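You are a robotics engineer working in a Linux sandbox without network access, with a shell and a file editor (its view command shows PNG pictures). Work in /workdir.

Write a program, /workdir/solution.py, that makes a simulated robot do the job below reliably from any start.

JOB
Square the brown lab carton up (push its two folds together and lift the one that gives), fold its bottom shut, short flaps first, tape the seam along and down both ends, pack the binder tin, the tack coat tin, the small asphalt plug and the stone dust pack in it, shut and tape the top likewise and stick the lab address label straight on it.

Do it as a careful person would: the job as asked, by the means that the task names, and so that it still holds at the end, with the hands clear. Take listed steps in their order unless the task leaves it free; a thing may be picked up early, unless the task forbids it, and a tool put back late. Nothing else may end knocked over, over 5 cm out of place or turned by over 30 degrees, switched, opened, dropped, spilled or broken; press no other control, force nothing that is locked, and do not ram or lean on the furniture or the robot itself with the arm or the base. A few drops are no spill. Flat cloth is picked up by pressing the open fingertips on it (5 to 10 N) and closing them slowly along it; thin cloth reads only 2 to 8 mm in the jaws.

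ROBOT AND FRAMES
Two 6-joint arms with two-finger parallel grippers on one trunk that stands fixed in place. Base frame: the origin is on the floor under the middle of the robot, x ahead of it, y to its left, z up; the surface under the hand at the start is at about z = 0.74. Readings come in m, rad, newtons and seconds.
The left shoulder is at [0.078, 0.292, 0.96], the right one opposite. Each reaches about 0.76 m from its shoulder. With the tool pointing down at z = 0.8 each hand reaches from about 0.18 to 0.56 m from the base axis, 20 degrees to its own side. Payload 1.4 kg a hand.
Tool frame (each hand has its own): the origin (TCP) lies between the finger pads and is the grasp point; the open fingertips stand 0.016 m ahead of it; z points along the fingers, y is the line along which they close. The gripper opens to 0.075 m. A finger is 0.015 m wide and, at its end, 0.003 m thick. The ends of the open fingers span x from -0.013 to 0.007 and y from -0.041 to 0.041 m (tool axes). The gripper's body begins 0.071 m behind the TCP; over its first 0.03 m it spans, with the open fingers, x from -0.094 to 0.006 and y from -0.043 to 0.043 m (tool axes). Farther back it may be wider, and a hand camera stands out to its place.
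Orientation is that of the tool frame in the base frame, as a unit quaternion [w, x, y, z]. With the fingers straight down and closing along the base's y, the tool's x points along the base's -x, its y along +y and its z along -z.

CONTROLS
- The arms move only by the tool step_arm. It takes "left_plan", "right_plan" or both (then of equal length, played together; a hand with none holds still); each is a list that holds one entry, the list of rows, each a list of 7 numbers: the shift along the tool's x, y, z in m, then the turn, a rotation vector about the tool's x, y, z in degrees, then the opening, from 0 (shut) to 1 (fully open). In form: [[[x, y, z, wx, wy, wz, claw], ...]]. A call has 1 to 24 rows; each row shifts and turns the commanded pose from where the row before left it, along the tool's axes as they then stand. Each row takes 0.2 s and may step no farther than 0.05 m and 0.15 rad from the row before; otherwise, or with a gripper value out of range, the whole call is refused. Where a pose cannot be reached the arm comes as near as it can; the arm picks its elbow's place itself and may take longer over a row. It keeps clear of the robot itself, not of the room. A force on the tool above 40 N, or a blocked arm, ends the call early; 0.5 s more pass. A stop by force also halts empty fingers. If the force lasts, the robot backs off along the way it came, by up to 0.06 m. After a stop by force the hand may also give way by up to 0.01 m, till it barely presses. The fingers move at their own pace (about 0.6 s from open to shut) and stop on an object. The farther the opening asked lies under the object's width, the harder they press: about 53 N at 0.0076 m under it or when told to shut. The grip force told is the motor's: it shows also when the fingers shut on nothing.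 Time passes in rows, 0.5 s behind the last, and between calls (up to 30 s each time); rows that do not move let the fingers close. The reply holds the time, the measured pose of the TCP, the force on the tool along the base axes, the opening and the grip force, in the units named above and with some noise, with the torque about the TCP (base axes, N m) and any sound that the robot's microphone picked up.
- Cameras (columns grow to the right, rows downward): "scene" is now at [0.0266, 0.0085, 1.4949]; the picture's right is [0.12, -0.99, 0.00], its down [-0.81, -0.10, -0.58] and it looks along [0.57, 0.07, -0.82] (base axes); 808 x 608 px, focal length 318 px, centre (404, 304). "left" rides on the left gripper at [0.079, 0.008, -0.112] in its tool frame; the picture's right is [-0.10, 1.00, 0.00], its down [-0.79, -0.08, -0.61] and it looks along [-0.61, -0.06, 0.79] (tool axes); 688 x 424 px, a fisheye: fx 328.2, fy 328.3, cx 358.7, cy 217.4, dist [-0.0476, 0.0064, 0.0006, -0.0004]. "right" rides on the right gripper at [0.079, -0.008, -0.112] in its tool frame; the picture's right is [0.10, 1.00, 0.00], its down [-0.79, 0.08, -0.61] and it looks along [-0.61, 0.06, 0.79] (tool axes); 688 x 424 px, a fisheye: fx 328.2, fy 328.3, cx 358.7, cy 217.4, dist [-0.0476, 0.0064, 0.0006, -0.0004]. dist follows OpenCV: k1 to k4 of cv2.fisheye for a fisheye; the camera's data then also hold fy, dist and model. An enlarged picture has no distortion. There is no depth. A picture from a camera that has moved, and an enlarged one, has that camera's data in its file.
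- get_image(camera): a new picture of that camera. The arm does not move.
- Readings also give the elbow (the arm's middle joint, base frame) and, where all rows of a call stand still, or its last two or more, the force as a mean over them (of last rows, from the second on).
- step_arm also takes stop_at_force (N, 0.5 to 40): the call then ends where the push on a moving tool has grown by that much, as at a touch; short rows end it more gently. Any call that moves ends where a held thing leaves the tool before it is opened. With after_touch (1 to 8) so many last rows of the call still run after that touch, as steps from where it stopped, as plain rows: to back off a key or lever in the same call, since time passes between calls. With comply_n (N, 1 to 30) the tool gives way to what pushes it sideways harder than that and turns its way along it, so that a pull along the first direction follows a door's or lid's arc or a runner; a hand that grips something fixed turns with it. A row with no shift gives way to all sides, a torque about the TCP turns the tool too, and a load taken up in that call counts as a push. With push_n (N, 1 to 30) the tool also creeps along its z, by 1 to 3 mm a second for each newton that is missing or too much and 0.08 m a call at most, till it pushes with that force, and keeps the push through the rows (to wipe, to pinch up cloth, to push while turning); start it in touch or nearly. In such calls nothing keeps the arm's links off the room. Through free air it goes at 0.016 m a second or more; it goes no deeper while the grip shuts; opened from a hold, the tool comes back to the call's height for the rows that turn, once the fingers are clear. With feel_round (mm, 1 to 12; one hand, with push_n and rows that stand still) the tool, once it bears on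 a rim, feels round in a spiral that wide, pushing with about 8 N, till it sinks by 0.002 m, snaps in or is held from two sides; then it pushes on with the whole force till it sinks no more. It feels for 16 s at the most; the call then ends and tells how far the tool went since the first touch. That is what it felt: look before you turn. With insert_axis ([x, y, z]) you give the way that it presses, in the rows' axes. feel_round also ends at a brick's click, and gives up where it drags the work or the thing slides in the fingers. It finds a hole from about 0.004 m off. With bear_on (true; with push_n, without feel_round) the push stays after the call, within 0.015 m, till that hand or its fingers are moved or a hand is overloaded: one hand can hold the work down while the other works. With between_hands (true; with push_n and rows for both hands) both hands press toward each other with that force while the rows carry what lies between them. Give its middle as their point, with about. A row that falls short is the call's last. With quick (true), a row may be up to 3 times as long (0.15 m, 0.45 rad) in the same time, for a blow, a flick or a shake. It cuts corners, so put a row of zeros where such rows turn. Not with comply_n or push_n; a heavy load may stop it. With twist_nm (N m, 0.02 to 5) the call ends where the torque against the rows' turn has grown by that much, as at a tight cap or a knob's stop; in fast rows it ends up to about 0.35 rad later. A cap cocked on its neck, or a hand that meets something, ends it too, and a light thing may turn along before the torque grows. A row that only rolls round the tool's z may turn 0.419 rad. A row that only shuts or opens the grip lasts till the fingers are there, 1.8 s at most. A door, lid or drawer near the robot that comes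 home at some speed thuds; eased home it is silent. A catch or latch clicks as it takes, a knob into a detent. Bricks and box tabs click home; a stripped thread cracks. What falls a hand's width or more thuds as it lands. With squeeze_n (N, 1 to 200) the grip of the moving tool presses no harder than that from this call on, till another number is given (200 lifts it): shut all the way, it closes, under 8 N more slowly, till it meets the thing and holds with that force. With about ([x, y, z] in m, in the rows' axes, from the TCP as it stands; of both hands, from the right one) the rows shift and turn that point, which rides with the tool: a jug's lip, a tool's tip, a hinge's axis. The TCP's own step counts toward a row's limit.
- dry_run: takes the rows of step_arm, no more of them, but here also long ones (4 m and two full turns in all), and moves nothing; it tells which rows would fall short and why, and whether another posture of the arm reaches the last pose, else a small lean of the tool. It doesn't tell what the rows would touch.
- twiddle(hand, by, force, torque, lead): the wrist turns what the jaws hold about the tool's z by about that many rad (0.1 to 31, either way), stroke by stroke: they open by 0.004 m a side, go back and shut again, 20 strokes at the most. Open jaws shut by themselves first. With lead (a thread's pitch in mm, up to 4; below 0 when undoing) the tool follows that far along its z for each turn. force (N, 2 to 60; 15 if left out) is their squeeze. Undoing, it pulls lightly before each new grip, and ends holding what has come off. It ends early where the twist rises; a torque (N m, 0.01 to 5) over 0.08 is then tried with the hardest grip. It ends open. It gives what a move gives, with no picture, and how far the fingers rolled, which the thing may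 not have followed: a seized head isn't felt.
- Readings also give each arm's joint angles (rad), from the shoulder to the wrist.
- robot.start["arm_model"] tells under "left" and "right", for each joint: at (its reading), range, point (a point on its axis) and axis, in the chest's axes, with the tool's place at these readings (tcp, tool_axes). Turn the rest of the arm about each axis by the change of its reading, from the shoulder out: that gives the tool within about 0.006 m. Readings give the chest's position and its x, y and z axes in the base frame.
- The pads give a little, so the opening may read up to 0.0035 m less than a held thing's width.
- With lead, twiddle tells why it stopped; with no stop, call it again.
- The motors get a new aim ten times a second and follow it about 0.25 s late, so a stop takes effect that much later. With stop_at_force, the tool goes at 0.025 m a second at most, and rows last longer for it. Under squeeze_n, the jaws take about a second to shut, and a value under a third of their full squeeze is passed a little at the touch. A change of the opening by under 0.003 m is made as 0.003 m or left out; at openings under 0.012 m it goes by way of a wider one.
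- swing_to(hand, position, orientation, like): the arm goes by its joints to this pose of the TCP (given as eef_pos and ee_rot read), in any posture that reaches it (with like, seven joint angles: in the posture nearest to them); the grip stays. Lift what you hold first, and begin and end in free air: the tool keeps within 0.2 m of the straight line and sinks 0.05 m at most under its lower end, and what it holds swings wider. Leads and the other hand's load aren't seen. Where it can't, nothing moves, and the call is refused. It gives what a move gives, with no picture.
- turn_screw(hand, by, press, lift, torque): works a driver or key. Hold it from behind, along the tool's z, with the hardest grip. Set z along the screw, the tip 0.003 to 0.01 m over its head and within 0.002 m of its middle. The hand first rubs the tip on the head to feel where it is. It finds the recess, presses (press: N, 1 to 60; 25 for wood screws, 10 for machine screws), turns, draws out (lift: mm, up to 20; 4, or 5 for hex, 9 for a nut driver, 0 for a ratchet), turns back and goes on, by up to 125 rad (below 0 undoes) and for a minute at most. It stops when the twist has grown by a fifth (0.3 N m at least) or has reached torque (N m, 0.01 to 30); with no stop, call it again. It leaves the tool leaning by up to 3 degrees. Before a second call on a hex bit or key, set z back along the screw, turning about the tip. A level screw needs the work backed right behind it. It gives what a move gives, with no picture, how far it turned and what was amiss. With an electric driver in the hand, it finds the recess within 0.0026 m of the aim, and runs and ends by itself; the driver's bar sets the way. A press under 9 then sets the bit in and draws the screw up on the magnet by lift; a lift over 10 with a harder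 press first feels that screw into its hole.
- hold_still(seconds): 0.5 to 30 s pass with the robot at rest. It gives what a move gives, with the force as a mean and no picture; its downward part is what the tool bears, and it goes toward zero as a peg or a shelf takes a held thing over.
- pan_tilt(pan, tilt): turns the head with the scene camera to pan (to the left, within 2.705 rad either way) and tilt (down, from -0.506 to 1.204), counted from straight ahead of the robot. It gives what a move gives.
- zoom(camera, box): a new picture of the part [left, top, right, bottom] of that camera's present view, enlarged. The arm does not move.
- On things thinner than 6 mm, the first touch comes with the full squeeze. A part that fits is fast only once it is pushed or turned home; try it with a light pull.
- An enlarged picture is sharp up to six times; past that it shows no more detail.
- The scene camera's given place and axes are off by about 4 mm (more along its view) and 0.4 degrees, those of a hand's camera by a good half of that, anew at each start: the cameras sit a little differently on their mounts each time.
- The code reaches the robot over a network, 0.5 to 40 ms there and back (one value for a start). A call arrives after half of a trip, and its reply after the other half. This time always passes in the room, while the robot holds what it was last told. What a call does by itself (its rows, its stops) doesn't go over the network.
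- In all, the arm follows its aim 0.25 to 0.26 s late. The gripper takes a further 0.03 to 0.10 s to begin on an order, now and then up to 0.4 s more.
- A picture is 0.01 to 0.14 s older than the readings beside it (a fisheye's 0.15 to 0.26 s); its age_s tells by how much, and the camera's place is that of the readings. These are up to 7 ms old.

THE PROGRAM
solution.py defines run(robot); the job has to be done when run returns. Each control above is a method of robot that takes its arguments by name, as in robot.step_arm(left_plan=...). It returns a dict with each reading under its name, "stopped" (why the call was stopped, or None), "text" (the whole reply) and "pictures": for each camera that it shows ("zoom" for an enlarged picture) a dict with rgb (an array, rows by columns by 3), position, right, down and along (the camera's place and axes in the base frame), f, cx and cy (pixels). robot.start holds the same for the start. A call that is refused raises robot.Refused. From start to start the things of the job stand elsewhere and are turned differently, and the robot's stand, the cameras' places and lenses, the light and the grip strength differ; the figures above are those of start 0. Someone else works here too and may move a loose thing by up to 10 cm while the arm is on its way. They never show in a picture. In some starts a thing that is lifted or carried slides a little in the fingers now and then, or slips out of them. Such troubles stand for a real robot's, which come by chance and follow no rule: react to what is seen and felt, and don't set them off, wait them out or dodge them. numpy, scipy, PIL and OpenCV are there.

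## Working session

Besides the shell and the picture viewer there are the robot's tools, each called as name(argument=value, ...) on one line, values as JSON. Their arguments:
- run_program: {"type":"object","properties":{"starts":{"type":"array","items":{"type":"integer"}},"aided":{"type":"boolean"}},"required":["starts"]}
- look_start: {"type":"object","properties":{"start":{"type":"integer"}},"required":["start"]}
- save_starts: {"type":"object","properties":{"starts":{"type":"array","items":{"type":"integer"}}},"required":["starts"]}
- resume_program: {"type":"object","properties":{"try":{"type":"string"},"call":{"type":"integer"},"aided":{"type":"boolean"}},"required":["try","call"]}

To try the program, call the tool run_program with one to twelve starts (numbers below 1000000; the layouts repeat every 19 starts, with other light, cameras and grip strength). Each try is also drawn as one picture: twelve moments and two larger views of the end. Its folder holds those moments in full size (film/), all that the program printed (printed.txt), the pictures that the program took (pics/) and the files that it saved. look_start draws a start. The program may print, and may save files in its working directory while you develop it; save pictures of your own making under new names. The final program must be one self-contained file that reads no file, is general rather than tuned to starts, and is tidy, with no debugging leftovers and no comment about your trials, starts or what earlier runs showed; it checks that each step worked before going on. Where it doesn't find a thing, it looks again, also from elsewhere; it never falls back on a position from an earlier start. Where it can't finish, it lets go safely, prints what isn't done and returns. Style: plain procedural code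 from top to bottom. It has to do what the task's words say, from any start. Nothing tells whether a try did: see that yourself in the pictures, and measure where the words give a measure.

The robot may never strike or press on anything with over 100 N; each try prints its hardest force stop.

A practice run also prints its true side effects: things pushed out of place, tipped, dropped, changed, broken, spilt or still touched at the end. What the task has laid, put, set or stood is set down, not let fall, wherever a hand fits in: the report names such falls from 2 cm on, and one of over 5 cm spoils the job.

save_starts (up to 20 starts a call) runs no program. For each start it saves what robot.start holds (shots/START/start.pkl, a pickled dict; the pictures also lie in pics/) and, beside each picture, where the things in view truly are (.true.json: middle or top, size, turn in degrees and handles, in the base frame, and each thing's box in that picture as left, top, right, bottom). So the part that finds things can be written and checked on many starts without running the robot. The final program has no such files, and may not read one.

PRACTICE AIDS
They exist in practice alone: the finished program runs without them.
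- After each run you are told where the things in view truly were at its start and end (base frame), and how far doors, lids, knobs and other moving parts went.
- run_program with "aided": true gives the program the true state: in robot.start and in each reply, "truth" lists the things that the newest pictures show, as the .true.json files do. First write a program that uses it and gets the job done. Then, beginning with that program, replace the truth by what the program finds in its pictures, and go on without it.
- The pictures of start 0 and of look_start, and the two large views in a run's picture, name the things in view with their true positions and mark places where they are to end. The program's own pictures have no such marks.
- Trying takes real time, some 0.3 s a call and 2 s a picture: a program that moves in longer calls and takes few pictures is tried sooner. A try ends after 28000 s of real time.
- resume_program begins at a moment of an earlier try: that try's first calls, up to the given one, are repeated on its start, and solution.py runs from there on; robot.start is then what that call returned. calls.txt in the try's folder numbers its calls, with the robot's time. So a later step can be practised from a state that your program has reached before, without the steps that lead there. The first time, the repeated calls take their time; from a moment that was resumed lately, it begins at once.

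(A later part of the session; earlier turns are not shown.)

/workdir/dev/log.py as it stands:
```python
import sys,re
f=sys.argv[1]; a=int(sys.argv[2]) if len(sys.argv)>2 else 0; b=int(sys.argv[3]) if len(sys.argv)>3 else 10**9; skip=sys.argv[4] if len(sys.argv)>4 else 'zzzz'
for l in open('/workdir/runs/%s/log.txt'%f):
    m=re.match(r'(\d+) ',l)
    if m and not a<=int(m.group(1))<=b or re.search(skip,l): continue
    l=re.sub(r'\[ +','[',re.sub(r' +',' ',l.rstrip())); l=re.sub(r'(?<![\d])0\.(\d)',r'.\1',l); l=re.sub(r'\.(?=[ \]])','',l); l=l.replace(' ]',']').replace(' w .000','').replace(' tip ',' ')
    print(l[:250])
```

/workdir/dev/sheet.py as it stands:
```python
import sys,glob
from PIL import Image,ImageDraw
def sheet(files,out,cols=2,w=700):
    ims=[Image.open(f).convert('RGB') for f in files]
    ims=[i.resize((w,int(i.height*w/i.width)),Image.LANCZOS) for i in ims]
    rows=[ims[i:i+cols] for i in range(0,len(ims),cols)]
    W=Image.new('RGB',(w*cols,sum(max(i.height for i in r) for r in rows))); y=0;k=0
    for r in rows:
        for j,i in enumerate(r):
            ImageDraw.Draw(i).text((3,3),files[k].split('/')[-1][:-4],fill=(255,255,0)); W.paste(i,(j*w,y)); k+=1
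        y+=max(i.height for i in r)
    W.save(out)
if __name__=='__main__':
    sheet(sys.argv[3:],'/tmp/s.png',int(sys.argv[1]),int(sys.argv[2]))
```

```bash
cd /workdir; for s in 28 22; do echo "--- $s"; python3 dev/log.py 082_start$s 50 | sed -n '/== step 5/,$p' | cut -c1-190; done; echo; for s in 27 29; do python3 dev/log.py 082_start$s 50 | grep "lifted\|hover\|end (\|choose pinch" | cut -c1-190; done
```

```text
--- 28
68 60 == step 53 label cpu 10
68 60 label namespace(at=array([.453, .381]), yaw=np.float64(.23999999999999488))
70 60 seen scene label err [.6 -2] .2 share .84 vis 1.00
70 60 choose pinch the label [45 1 0] 15
73 65 seen left label err [-1 -2.4] .2 share .69 vis .90
75 67 take_l 1956 l [.424 .382 .843] off [3 2 6] F [-2 -0 3] w .075 | [.457 .053 .747] -90.1 lab [.453 .383 .815] y-90.1 t0 [.814, .816]
77 68 take_l 1957 l [.425 .382 .844] off [6 3 11] F [-2 -1 3] w .075 | [.457 .053 .747] -90.1 lab [.453 .383 .815] y-90.1 t0 [.814, .816]
79 69 take_l 1957 l [.429 .382 .843] off [13 4 17] F [2 3 2] w .075 | [.457 .053 .747] -90.1 lab [.453 .383 .815] y-90.1 t0 [.814, .816]
81 70 take_l 1957 l [.428 .383 .843] off [19 6 22] F [3 2 2] w .075 | [.457 .053 .747] -90.1 lab [.453 .383 .815] y-90.1 t0 [.814, .816]
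83 70 take_l 1957 l [.426 .382 .842] off [23 8 26] F [0 -2 3] w .075 | [.457 .053 .747] -90.1 lab [.453 .383 .815] y-90.1 t0 [.814, .816]
85 72 take_l 1959 l [.434 .38 .845] off [22 5 33] F [-6 1 9] w .075 | [.457 .053 .747] -90.1 lab [.453 .383 .815] y-90.1 t0 [.814, .816]
87 74 take_l 1959 l [.44 .38 .845] off [22 6 27] F [0 0 3] w .075 | [.457 .053 .747] -90.1 lab [.453 .383 .816] y-90.1 t0 [.814, .817]
89 75 take_l 1959 l [.434 .377 .845] off [13 3 15] F [-0 1 1] w .075 | [.457 .053 .747] -90.1 lab [.453 .383 .815] y-90.1 t0 [.814, .817]
91 76 take_l 1962 l [.428 .377 .839] off [11 3 13] F [1 0 1] w .060 | [.457 .053 .747] -90.1 lab [.453 .383 .815] y-90.1 t0 [.814, .816]
93 77 take_l 1962 l [.423 .377 .833] off [10 3 11] F [1 -0 3] w .045 | [.457 .053 .747] -90.1 lab [.453 .383 .815] y-90.1 t0 [.814, .816]
95 78 take_l 1962 l [.417 .377 .828] off [9 3 10] F [2 -0 2] w .030 | [.457 .053 .747] -90.1 lab [.453 .383 .815] y-90.1 t0 [.814, .816]
97 79 take_l 1962 l [.411 .376 .822] off [7 2 8] F [1 1 2] w .015 | [.457 .053 .747] -90.1 lab [.453 .383 .815] y-90.1 t0 [.814, .816]
99 80 take_l 1962 l [.405 .375 .816] off [5 1 6] F [0 -1 3] | [.457 .053 .747] -90.1 lab [.453 .383 .815] y-90.1 t0 [.814, .816]
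101 82 take_l 1963 l [.405 .375 .816] off [5 1 6] F [1 -2 2] | [.457 .053 .747] -90.1 lab [.453 .383 .815] y-90.1 t0 [.814, .816]
103 83 take_l 1964 l [.399 .373 .834] off [-1 -2 -1] F [1 -0 -6] | [.457 .053 .747] -90.1 lab [.453 .383 .815] y-90.1 t0 [.814, .816]
105 85 take_l 1964 l [.399 .373 .858] off [-1 -1 -2] F [1 -0 -3] | [.457 .053 .747] -90.1 lab [.453 .383 .815] y-90.1 t0 [.814, .816]
106 85 lifted (array([.453, .383, .815]), np.float64(-90.1), 0, [.814, .816]) [.399 .373 .858] [.706 .001 -.708]
108 89 hover (array([.453, .383, .815]), np.float64(-90.1), 0, [.814, .816]) [.4 .021 .95] [.001 -.705 -.709] target [.4 .022 .75]
111 92 lay_la 1982 l [.402 .019 .845] off [2 -0 2] F [2 -1 1] lab [.453 .383 .815] y-90.0 t0 | [.457 .053 .747] -90.1 lab [.453 .383 .815] y-90.1 t0 [.814, .816]
113 93 lay_la 1983 l [.399 .02 .841] off [1 0 0] F [0 1 2] lab [.453 .383 .815] y-90.0 t0 | [.457 .053 .747] -90.1 lab [.453 .383 .815] y-90.1 t0 [.814, .816]
115 94 lay_la 1983 l [.399 .02 .843] off [1 1 -0] F [7 -2 -1] lab [.453 .383 .815] y-90.0 t0 | [.457 .053 .747] -90.1 lab [.453 .383 .815] y-90.1 t0 [.814, .816]
117 99 lay_la 1985 l [.402 .062 .761] off [2 -1 1] F [-0 -2 -1] | [.457 .053 .747] -90.1 lab [.453 .383 .815] y-90.1 t0 [.814, .816]
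120 107 lay_la 1987 r [.4 .012 .755] off [29 31 41] F [1 -0 15] | [.457 .053 .748] -90.1 lab [.453 .383 .815] y-90.1 t0 [.814, .816]
122 108 lay_la 1988 l [.402 .061 .762] off [2 -1 2] F [-2 -1 2] w .012 | [.457 .053 .747] -90.1 lab [.453 .383 .815] y-90.1 t0 [.814, .816]
124 110 lay_la 1989 l [.399 .092 .763] off [-0 -1 -1] F [-2 -2 -1] w .012 | [.457 .053 .748] -90.1 lab [.453 .383 .815] y-90.1 t0 [.814, .816]
126 113 lay_la 1990 l [.399 .113 .81] off [-1 1 -4] F [-1 -1 -1] w .012 | [.457 .053 .748] -90.1 lab [.453 .383 .815] y-90.1 t0 [.814, .816]
130 123 lay_la 1993 r [.4 .062 .756] off [23 27 40] F [3 2 13] | [.457 .053 .746] -90.1 lab [.453 .383 .815] y-90.1 t0 [.814, .816]
133 130 lay_la 1993 r [.401 -.018 .754] off [24 22 32] F [-0 0 12] | [.457 .053 .748] -90.1 lab [.453 .383 .815] y-90.1 t0 [.814, .816]
135 132 lay_la 1994 r [.398 -.021 .796] off [-1 -2 -3] F [-0 -0 -3] | [.457 .053 .747] -90.1 lab [.453 .383 .815] y-90.1 t0 [.814, .816]
137 137 end (array([.453, .383, .815]), np.float64(-90.1), 0, [.814, .816]) (array([.457, .053, .747]), np.float64(-90.09658032788154), 'wall 2 bot 0,-,0,0 top 0,-,0,-0')
137 137 == end
138 137 (array([.457, .053, .747]), np.float64(-90.09658032788154), 'wall 2 bot 0,-,0,0 top 0,-,0,-0')
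--- 22
66 63 == step 53 label cpu 10
66 63 label namespace(at=array([.302, .288]), yaw=np.float64(8.480000000000004))
68 63 seen scene label err [1 -2.8] .2 share .83 vis 1.00
68 63 choose pinch the label [60 1 0] 15
71 68 seen left label err [1.7 -1.4] .5 share .77 vis .96
73 70 take_l 1956 l [.276 .287 .83] off [1 1 3] F [-1 -1 3] w .075 | [.315 -.02 .747] -87.1 lab [.301 .291 .815] y-82.1 t0 [.814, .816]
75 70 take_l 1957 l [.275 .286 .826] off [0 1 1] F [0 0 2] w .075 | [.315 -.02 .747] -87.1 lab [.301 .291 .815] y-82.1 t0 [.814, .816]
77 71 take_l 1957 l [.276 .286 .827] off [0 1 0] F [2 -2 -3] w .075 | [.315 -.02 .747] -87.1 lab [.301 .291 .815] y-82.1 t0 [.814, .816]
79 73 take_l 1959 l [.281 .286 .819] off [-2 0 -1] F [-5 1 -2] w .075 | [.315 -.02 .747] -87.1 lab [.301 .291 .815] y-82.1 t0 [.814, .816]
81 74 take_l 1959 l [.286 .287 .825] off [-3 0 -2] F [2 -0 -2] w .075 | [.315 -.02 .747] -87.1 lab [.302 .291 .819] y-82.1 t0 [.815, .822]
83 76 take_l 1959 l [.29 .288 .837] off [-3 1 -3] F [-2 -2 -1] w .075 | [.315 -.02 .747] -87.1 lab [.303 .291 .824] y-82.1 t0 [.815, .834]
85 77 take_l 1962 l [.286 .287 .838] off [-2 0 -1] F [2 0 2] w .060 | [.315 -.02 .747] -87.1 lab [.305 .291 .827] y-82.1 t0 [.815, .838]
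87 78 take_l 1962 l [.283 .287 .837] off [-2 1 -1] F [1 -0 0] w .045 | [.315 -.02 .747] -87.1 lab [.305 .291 .831] y-82.1 t15 [.815, .846]
89 80 take_l 1962 l [.282 .287 .839] off [1 2 2] F [-2 -2 1] w .030 | [.315 -.02 .747] -87.1 lab [.307 .291 .835] y-82.1 t22 [.815, .854]
91 80 take_l 1962 l [.279 .286 .838] off [1 1 2] F [2 3 1] w .015 | [.315 -.02 .747] -87.1 lab [.308 .292 .837] y-82.1 t26 [.815, .858]
93 82 take_l 1962 l [.278 .286 .837] off [3 2 2] F [2 1 -0] | [.315 -.02 .747] -87.1 lab [.31 .292 .839] y-81.1 t21 [.815, .862]
95 83 take_l 1963 l [.278 .286 .837] off [3 2 2] F [2 0 1] | [.315 -.02 .747] -87.1 lab [.31 .292 .839] y-81.1 t21 [.815, .862]
97 85 take_l 1964 l [.275 .286 .857] off [-0 1 -2] F [0 -1 -2] | [.315 -.02 .747] -87.1 lab [.303 .29 .849] y-82.1 t35 [.815, .883]
99 86 take_l 1964 l [.274 .285 .882] off [-1 1 -2] F [2 0 -2] | [.315 -.02 .747] -87.1 lab [.292 .289 .862] y-81.1 t55 [.815, .908]
100 86 lifted (array([.292, .289, .862]), np.float64(-81.1), 55, [.815, .908]) [.274 .285 .882] [.488 .075 -.869]
102 90 hover (array([.313, -.064, .927]), np.float64(-179.1), 54, [.882, .972]) [.315 -.05 .952] [.001 -.704 -.71] target [.315 -.051 .75]
105 93 lay_la 1982 l [.316 -.052 .845] off [2 1 2] F [1 -1 1] lab [.315 -.064 .819] y-180.0 t56 | [.315 -.02 .747] -87.1 lab [.315 -.064 .819] y-180.1 t56 [.773, .865]
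107 93 lay_la 1983 l [.315 -.053 .844] off [2 2 3] F [0 1 1] lab [.315 -.065 .818] y-180.0 t56 | [.315 -.02 .747] -87.1 lab [.315 -.065 .818] y-180.1 t56 [.772, .864]
109 99 lay_la 1985 l [.316 -.011 .761] off [1 -0 1] F [-1 0 4] | [.315 -.021 .747] -87.1 lab [.313 -.04 .764] y-180.1 t2 [.753, .776]
112 106 lay_la 1987 r [.316 -.064 .757] off [27 24 29] F [-2 -1 17] | [.315 -.021 .747] -87.1 lab [.313 -.04 .764] y-180.1 t2 [.753, .776]
114 107 lay_la 1988 l [.316 -.011 .762] off [1 -1 2] F [-0 0 1] w .012 | [.315 -.021 .748] -87.1 lab [.313 -.038 .762] y-180.1 t2 [.753, .771]
116 109 lay_la 1989 l [.315 .019 .763] off [1 -0 -1] F [-0 -1 -1] w .012 | [.315 -.021 .748] -87.1 lab [.313 -.038 .755] y-180.1 t3 [.752, .759]
118 112 lay_la 1990 l [.316 .04 .813] off [1 1 -1] F [2 -1 -3] w .012 | [.315 -.021 .748] -87.1 lab [.313 -.038 .755] y-180.1 t3 [.752, .759]
121 121 lay_la 1993 r [.316 -.013 .756] off [22 23 28] F [-2 -6 15] | [.315 -.02 .746] -87.1 lab [.313 -.037 .754] y-180.1 t0 [.753, .754]
124 128 lay_la 1993 r [.316 -.092 .755] off [22 19 21] F [-2 -1 13] | [.315 -.02 .748] -87.1 lab [.313 -.037 .754] y-180.1 t2 [.752, .757]
126 130 lay_la 1994 r [.313 -.092 .798] off [-1 -0 -2] F [0 -0 -3] | [.315 -.02 .747] -87.1 lab [.313 -.037 .754] y179.9 t0 [.753, .754]
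128 134 end (array([.313, -.037, .754]), np.float64(179.9), 0, [.753, .754]) (array([.315, -.02 , .747]), np.float64(-87.05483603432224), 'wall 2 bot 0,-,0,0 top 0,-,0,0')
128 134 == end
129 134 (array([.315, -.02 , .747]), np.float64(-87.05483603432224), 'wall 2 bot 0,-,0,0 top 0,-,0,0')

69 67 choose pinch the label [83 1 0] 5
99 90 lifted (array([.256, .313, .861]), np.float64(-106.9), 54, [.815, .907]) [.232 .32 .891] [.115 -.044 -.992]
101 94 hover (array([.335, -.108, .921]), np.float64(-178.9), 53, [.876, .966]) [.336 -.083 .955] [.005 -.704 -.71] target [.337 -.088 .75]
127 139 end (array([.337, -.083, .754]), np.float64(180.1), 0, [.753, .754]) (array([.336, -.057, .747]), np.float64(-67.85629085361191), 'wall 2 bot 0,-,0,0 top 0,-,0,0')
69 62 choose pinch the label [76 1 0] 15
105 87 lifted (array([.28 , .417, .867]), np.float64(-87.9), 66, [.815, .919]) [.266 .419 .888] [.244 .007 -.97]
107 91 hover (array([.328, .078, .929]), np.float64(-178.9), 54, [.883, .975]) [.328 .09 .95] [.006 -.707 -.707] target [.324 .095 .75]
134 139 end (array([.321, .108, .754]), np.float64(-179.9), 0, [.753, .754]) (array([.322, .125, .747]), np.float64(-89.9349797731786), 'wall 2 bot 0,-,0,0 top 0,0,0,0')
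```

```bash
cd /workdir; python3 dev/sheet.py 4 400 runs/082_start{27,22,29,28}/lab_lifted.png runs/082_start{27,22,29,28}/lab_hover.png runs/082_start{27,22,29,28}/lab_end.png | tail -1
```

```text
(no output)
```

View /tmp/s.png

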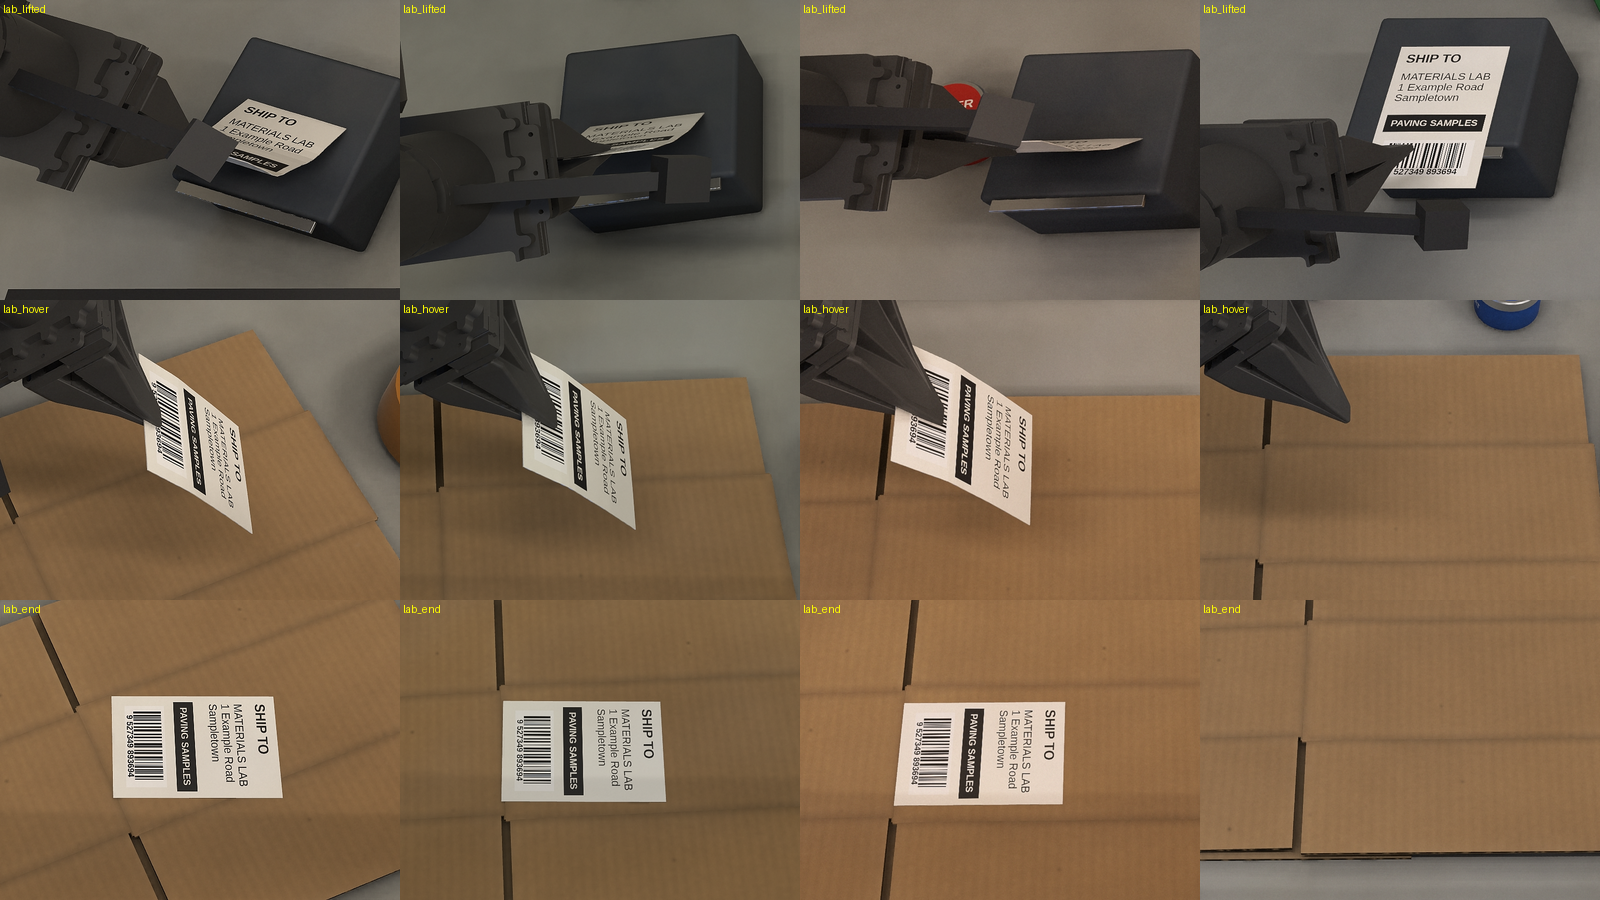

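```bash
cd /workdir; ls; wc -l src/*.py; cat dev/build.sh; cat dev/harness.py
```

```text
__pycache__
dev
pics
runs
shots
solution.py
src
start0
  205 src/10_base.py
  134 src/20_shapes.py
  118 src/24_room.py
  145 src/26_motion.py
  177 src/30_pictures.py
  219 src/40_finding.py
  139 src/50_calibrate.py
  194 src/60_handling.py
  153 src/65_squaring.py
  129 src/70_turning.py
  156 src/75_closing.py
  133 src/80_packing.py
  103 src/85_label.py
   53 src/90_run.py
 2058 total
#!/bin/bash
# build.sh        -> self-contained solution.py
# build.sh dev X  -> the same with dev/harness.py appended (X = python lines to add)
cd /workdir; cat src/[0-9]*.py > solution.py
if [ "$1" = dev ]; then { echo; echo "$2"; cat dev/harness.py; } >> solution.py; fi
python3 -m py_compile solution.py && wc -l solution.py
import pickle as _pickle, time as _time, os as _os, sys as _sys, builtins as _b, traceback as _tb
np.set_printoptions(precision=3,suppress=True,linewidth=220)
_G=globals(); TRACE=_G.get('TRACE',()); RESUME=_G.get('RESUME'); LAST=_G.get('LAST',99); ONLY=_G.get('ONLY')
_N=[0]; _TRUTH={}
def print(*a,**k):
    with open('log.txt','a') as f: _b.print('%d %.0f'%(_N[0],S.reply['time']),*a,**k,file=f)
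_solve=solve_errors
def solve_errors(reference,pictures):
    _pickle.dump((reference,pictures,S.things,S.overview,S.table,_TRUTH),open('calib.pkl','wb'))
    r=_solve(reference,pictures); print('solved',len(r[2]),(r[0]['scene']*1000).round(1),*[(np.degrees(r[0][h][:6]).round(1),(r[0][h][6:]*1000).round(0)) for h in SIDE])
    return r
_ask=ask
def ask(control,**kw):
    r=_ask(control,**kw); _N[0]+=1
    for t in r.get('truth') or []: _TRUTH[t['name']]=dict(t,n=_N[0])
    h=[l for l in r['text'].split('\n') if l.startswith('heard')]
    if any('thud' in l for l in h): print('  !!',*h)
    if r.get('stopped') and 'stop_at_force' not in kw: print('  !! stopped',r['stopped'])
    return r
def _t(n,age=3):
    t=_TRUTH.get(n); return t if t and t['n']>=_N[0]-age else None
def _g(p):
    """truth -> the program's frame"""
    p=np.array(p,float); a,d=getattr(S,'gauge',(0,np.zeros(2))); return rot(Z,a)@p+[*d,0]
_find=find_things
def find_things():
    _find(); P=[(th.at,_TRUTH[_NAME.get(n,n)]['centre'][:2]) for n,th in S.things.items() if n in LOOKS and _NAME.get(n,n) in _TRUTH]
    if len(P)>2:
        A,B=np.array(P).transpose(1,0,2); a,b=A-A.mean(0),B-B.mean(0); ang=np.degrees(np.arctan2((b[:,0]*a[:,1]-b[:,1]*a[:,0]).sum(),(a*b).sum()))
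        S.gauge=(ang,A.mean(0)-rot(Z,ang)[:2,:2]@B.mean(0)); print('  gauge %.2f'%ang,((A.mean(0)-B.mean(0))*1000).round(1),[((x-_g([*y,0])[:2])*1000).round().tolist() for x,y in P])
def _carton():
    g=lambda n:_t(('brown lab carton '+n).strip()); l,r,f,b=g('left wall'),g('right wall'),g(''),g('back wall'); s=''; c=yaw=None
    if l and r:
        l,r=np.array(l['centre']),np.array(r['centre']); c=(l+r)/2; yaw=heading(r-l)
    elif f and b: c=(np.array(f['centre'])+b['centre'])/2; yaw=f['yaw']
    elif f and (l or r):
        w=l or r; yaw=f['yaw']; c=np.array(w['centre'])+(1 if l else -1)*0.127*toward(yaw)
    a=lambda n:'%.0f'%g(n)['now'] if g(n) else '-'
    s='wall %s bot %s top %s'%(a('left wall') if g('left wall') else a('right wall'),*[','.join(a(f'{n} {e} flap') for n in('left','right','back','front')) for e in('bottom','top')])
    if l is not None and r is not None: s='L%s R%s '%(_g(l),_g(r))*('carry_carton' in FINE)+s
    return (None,None,s) if c is None else (_g(c),yaw+getattr(S,'gauge',[0])[0],s)
_NAME={'gun':'red tape gun','label':'lab address label','feeder':'label feeder'}
def _err(name,th):
    t=_t(_NAME.get(name,name))
    if not t or not th: return '%s %s'%(name,None if not th else th.at.round(3))
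    return '%s err %s %s'%(name,((th.at-_g(t['centre'])[:2])*1000).round(1),'%.1f'%((th.yaw-t['yaw']-90*(name=='label')+90)%180-90) if name in('gun','label',PACK) else '')
_match=match; _M=[None]; _MS=[]
def match(*a,**k):
    _M[0]=_match(*a,**k); _MS.append(_M[0]); return _M[0]
_see=see_carton
def see_carton(*a,**k):
    try: th=_see(*a,**k)
    except Trouble: print('  see_carton failed',max(_MS[-max(1,len(a)):],key=lambda m:m.score),_carton()); raise
    c,yaw,s=_carton()
    print('  carton',th.stance,th.at.round(3),'%.1f fold %.1f'%(th.yaw,th.fold),'share %.2f'%max(_MS[-max(1,len(a)):],key=lambda m:m.score).share,*(('err',((th.at-c[:2])*1000).round(1),'%.1f'%((th.yaw-yaw+90)%180-90)) if c is not None else ()),s); return th
_refine=refine
def refine(name,picture,guess):
    th=_refine(name,picture,guess)
    if picture is not S.overview: print('  seen',picture.camera,_err(name,th),'share %.2f vis %.2f'%(_M[0].share,_M[0].visible))
    return th
_regauge=regauge_gun
def regauge_gun():
    try: _regauge()
    finally: print('  regauge',_M[0].numbers,'%.2f'%_M[0].share)
_choose=choose
def brief(o):
    if isinstance(o,SimpleNamespace): return '(%.2f %.2f %.0f)'%(*o.at[:2],o.yaw)
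    if isinstance(o,np.ndarray): return str(o.round(3)) if o.ndim==1 else 'z'+str(o[:,2].round(2))
    if isinstance(o,(tuple,list)): return '['+' '.join(map(brief,o))+']'
    return str(o)
def choose(options,measure,what,*a):
    o=_choose(options,measure,what,*a); print('  choose',what,brief(o),'%.0f'%(1000*min(measure(o)))); return o
_play=play
FINE=_G.get('FINE',{})
def play(paths,**k):
    fine=[FINE[f.name] for f in _tb.extract_stack() if f.name in FINE]; n=max(map(len,paths.values()))
    if fine and n>fine[0] and not any(f.name in('travel','park') for f in _tb.extract_stack()):
        for i in range(0,n,fine[0]): play({h:p[i:i+fine[0]] or p[-1:] for h,p in paths.items()},**k)
        return
    try: r=_play(paths,**k)
    except Trouble:
        print('  !! at',[(f.name,f.lineno) for f in _tb.extract_stack()][-4:-1],*[(h,tip(h),S.reply[h+'_force']) for h in SIDE]); ask('get_image',camera='scene'); raise
    st=[f for f in _tb.extract_stack() if f.name in TRACE]
    if st and not any(f.name in('travel','park') for f in _tb.extract_stack()):
        ask('get_image',camera='scene'); c,yaw,s=_carton(); o=''
        for h in paths:
            p,R=pose(h); o+=' %s tip %s off %s F %s w %.3f'%(h[0],tip(h),((p-S.aim[h][0])*1000).round(0),np.round(S.reply[h+'_force']),width(h))
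            if st[-1].name=='carry_carton': o=o[:o.rindex(' off')]+' y%.0f F%.0f'%(R[1,1]*100,S.reply[h+'_force'][1])
            if S.held[h] and (t:=_t(_NAME.get(S.held[h].name,S.held[h].name))): o+=' %s %s y%s t%s'%(S.held[h].name[:3],_g(t['centre']),t['yaw'],t['tilt'])
        if 'label' in st[-1].name and (t:=_t('lab address label',1)): s='lab %s y%.1f t%s %s'%(_g(t['centre']),t['yaw']+S.gauge[0],t['tilt'],t['foot_top_z'])
        print('   ',st[-1].name[:6],st[-1].lineno,o,'|',None if c is None else c.round(3),None if yaw is None else round(yaw,1),s,S.heard[-30:].replace('heard: ',''))
    return r
def _state(): return {k:v for k,v in vars(S).items() if k not in('robot','reply')}
def run(robot):
    first=0
    global RESUME
    if isinstance(RESUME,list):
        def _when(r):
            n=_pickle.load(open('/workdir/runs/%s/ckpt%d.pkl'%r,'rb'))['calls']
            return next(float(l.split()[1]) for l in open('/workdir/runs/%s/calls.txt'%r[0]) if l.split()[0]==str(n))
        RESUME=min(RESUME,key=lambda r:abs(_when(r)-robot.start['time']))
    if RESUME:
        vars(S).update(_pickle.load(open('/workdir/runs/%s/ckpt%d.pkl'%RESUME,'rb'))); S.robot,S.reply=robot,robot.start; first=RESUME[1]; _N[0]=S.calls
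    else: begin(robot)
    steps=list(enumerate(STEPS))[first:LAST+1] if not ONLY else [(n,STEPS[n] if isinstance(n,int) else n) for n in ONLY if not isinstance(n,int) or n>=first]
    for k,(number,(what,step,*arguments)) in enumerate(steps):
        number=number if isinstance(number,int) else 50+k
        S.calls=_N[0]; _pickle.dump(_state(),open('ckpt%d.pkl'%number,'wb')); print('== step',number,what,'cpu %.0f'%_time.process_time())
        try: ok=attempt(_G[step.__name__] if not isinstance(step,str) else _G[step],*arguments)
        except Exception: print(_tb.format_exc()); _b.print('CRASH in',what); return
        if not ok: print('FAILED',what); _b.print('FAILED',what); return
    S.calls=_N[0]; _pickle.dump(_state(),open('ckpt%d.pkl'%(number+1),'wb')); print('== end')
    park(); ask('get_image',camera='scene'); print(_carton())
```

```bash
cd /workdir; cat src/85_label.py; cat src/90_run.py
```

```text
# ---------------------------------------------------------------- the label

THIRD = LABEL[0] / 3  # the label bends at its thirds


def pinching(point, forward, dip, style, opening=0.0):
    """The left hand with its lower fingertip at a point. The pads' plane dips along the label by
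    an angle; the style tells which finger is the lower one and how the hand is swung in that plane."""
    side, swing = style
    z, down = cos(dip) * forward - sin(dip) * Z, -sin(dip) * forward - cos(dip) * Z
    return tip_at(point - opening / 2 * down, axes(side * cross(down, z), z) @ rot(Y, side * swing))


def pinch_depth(dip):
    """How far the lower fingertip can reach past the label's edge before the upper one meets the label."""
    return min(0.014, OPEN * cos(dip) / sin(dip) - 0.001)


def picking(label, dip, style, raised=0.0, opening=OPEN, back=-0.003):
    """The lower finger at the label's overhanging end, which it has raised by an angle."""
    f = toward(label.yaw)
    edge = level(label.at, LABEL_Z) - (THIRD / 2 + back) * f + THIRD * (sin(raised) * Z - cos(raised) * f)
    return pinching(edge + pinch_depth(dip) * (cos(dip) * f - sin(dip) * Z), f, dip, style, opening)


def laying(middle, u, style, free, slope, up=0.0):
    """The hand when the label's far end is in its place and its free length slopes up by an angle."""
    point = middle + LABEL[0] / 2 * u + free * (sin(slope) * Z - cos(slope) * u) + up * Z
    return pinching(point, u, np.interp(slope, (5, 25, 56), (30, 35, 45)), style)


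def label_place():
    centre, u, v = frame()
    return centre + (WALL / 2 + BOARD) * Z - 0.043 * v, u


def take_label():
    """Raise the overhanging end with one finger and shut the other on it."""
    label, (middle, u) = locate("label"), label_place()
    world, above_carton = obstacles(["label", "feeder"]), obstacles(["carton"])

    def measures(option):
        dip, style = option[0], option[1:]
        yield room("left", picking(label, dip, style, back=0.01), world, OPEN)
        yield room("left", moved(picking(label, dip, style, back=0.01), 0.04 * Z), world, OPEN)
        yield room("left", moved(picking(label, dip, style, dip, 0.0), 0.05 * Z), world, 0.0)
        yield from (room("left", laying(middle, u, style, 0.1, slope, up), above_carton, 0.0) for slope, up in ((5, 0), (56, 0.04)))

    options = sorted(product(DIPS, (1, -1), range(-45, 46, 15)), key=lambda option: option[0] + abs(option[2]) / 2)
    dip, *style = choose(options, measures, "pinch the label", 0.01)
    travel({"left": moved(picking(label, dip, style, back=0.01), 0.04 * Z)}, OPEN)
    label = note("label", spot("left", "label"))
    ready = picking(label, dip, style, back=0.01)
    move({"left": [moved(ready, 0.006 * Z)]}, 0.008)
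    settle({"left": moved(ready, 0.006 * Z)})
    offset = S.aim["left"][0] - ready[0] - 0.006 * Z
    move({"left": [moved(stop, offset) for stop in (ready, *(picking(label, dip, style, raised) for raised in (0, 15, 30)))]}, 0.003)
    for raised, opening in zip(np.linspace(30, dip, 6)[1:], np.linspace(OPEN, 0, 6)[1:]):
        S.claw["left"] = opening
        move({"left": [moved(picking(label, dip, style, raised, opening), offset)]}, 0.005)
    grip("left", 0.0, squeeze_n=200)
    shift("left", 0.05 * Z, 0.005)
    hanging = part((0, 0, 0.06), rot(Y, -style[0] * style[1]), (LABEL[1] / 2, 0.02, 0.06))
    S.held["left"] = SimpleNamespace(name="label", width=width("left"), weight=0.0, centre=np.zeros(3), skin=skin([hanging]),
                                     style=style, free=LABEL[0] - pinch_depth(dip))
    del S.things["label"]


def lay_label():
    """Its far end goes down first. The right hand holds it down while the left one pulls off the glue."""
    load, (middle, u) = S.held["left"], label_place()

    def hand(slope, up=0.0):
        return laying(middle, u, load.style, load.free - 0.002, slope, up)

    def finger(along, force=0.0, up=0.0):
        return pushing("right", tip_at(middle + along * u + up * Z, tool(heading(u) + 170, 25, 0)), -force * Z)

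    travel({"left": hand(56, 0.04)})
    move({"left": [hand(56, 0.012)]})
    settle({"left": hand(56, 0.012)})
    S.held["left"] = None
    move({"left": [hand(56, -0.002), *(hand(slope) for slope in (40, 25, 12, 6))]}, 0.005)
    travel({"right": finger(0.01, up=0.04)}, 0.0)
    move({"right": [finger(0.01), finger(0.01, 10)]}, 0.008)
    grip("left", 0.012)
    shift("left", -0.03 * u + 0.004 * Z, 0.004)
    shift("left", -0.02 * u + 0.05 * Z, 0.006)
    park("left")
    for start, along in ((0.01, -0.04), (-0.04, 0.04)):
        move({"right": [finger(start), finger(start, up=0.02), finger(along, up=0.02), finger(along), finger(along, 8)]}, 0.008)
    move({"right": [finger(0.04), finger(0.04, up=0.05)]}, 0.012)


DIPS = (45, 52, 60, 68, 76, 83)


def stick_label():
    if not S.held["left"]:
        take_label()
    lay_label()


# ---------------------------------------------------------------- the job

def begin(robot):
    vars(S).clear()
    S.robot, S.reply, S.heard, S.things, S.gun_home = robot, robot.start, "", {}, None
    S.error = {"scene": np.zeros(6), "left": np.zeros(15), "right": np.zeros(15)}
    S.grey = {camera: np.full(3, 140.0) for camera in S.error}
    S.held, S.claw, S.sent, S.aim = dict.fromkeys(SIDE), dict.fromkeys(SIDE, OPEN), {}, {}
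    take_stock()
    ask("pan_tilt", pan=0.0, tilt=1.05)


def attempt(step, *arguments):
    """Try a step until it works, four times at most."""
    for _ in range(4):
        try:
            step(*arguments)
            return True
        except (Trouble, S.robot.Refused) as trouble:
            print(f"{step.__name__}: {trouble}")
        for _ in range(3):
            try:
                withdraw()
                break
            except (Trouble, S.robot.Refused) as trouble:
                print(f"withdraw: {trouble}")
    return False


STEPS = [("look at the table", look_round),
         ("calibrate the arms", calibrate),
         ("find the things", find_things),
         ("move the tape gun aside", stage_gun),
         ("slide the flat carton into place", drag_flat_carton),
         *((f"keep the {name} within reach", keep_in_reach, name) for name in ITEMS),
         ("square the carton up", square_carton),
         ("stand it bottom up", turn_carton, "on flaps"),
         ("fold its bottom shut", fold_flaps),
         ("tape its bottom", tape_seam),
         ("turn it over", turn_carton, "upright"),
         *((f"pack the {name}", pack, name) for name in SLOTS),
         ("fold its top shut", fold_flaps),
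         ("tape its top", tape_seam),
         ]


def run(robot):
    begin(robot)
    for number, (_, step, *arguments) in enumerate(STEPS):
        if not attempt(step, *arguments):
            print("Not done:", "; ".join(what for what, *_ in STEPS[number:]))
            return
    park()
```

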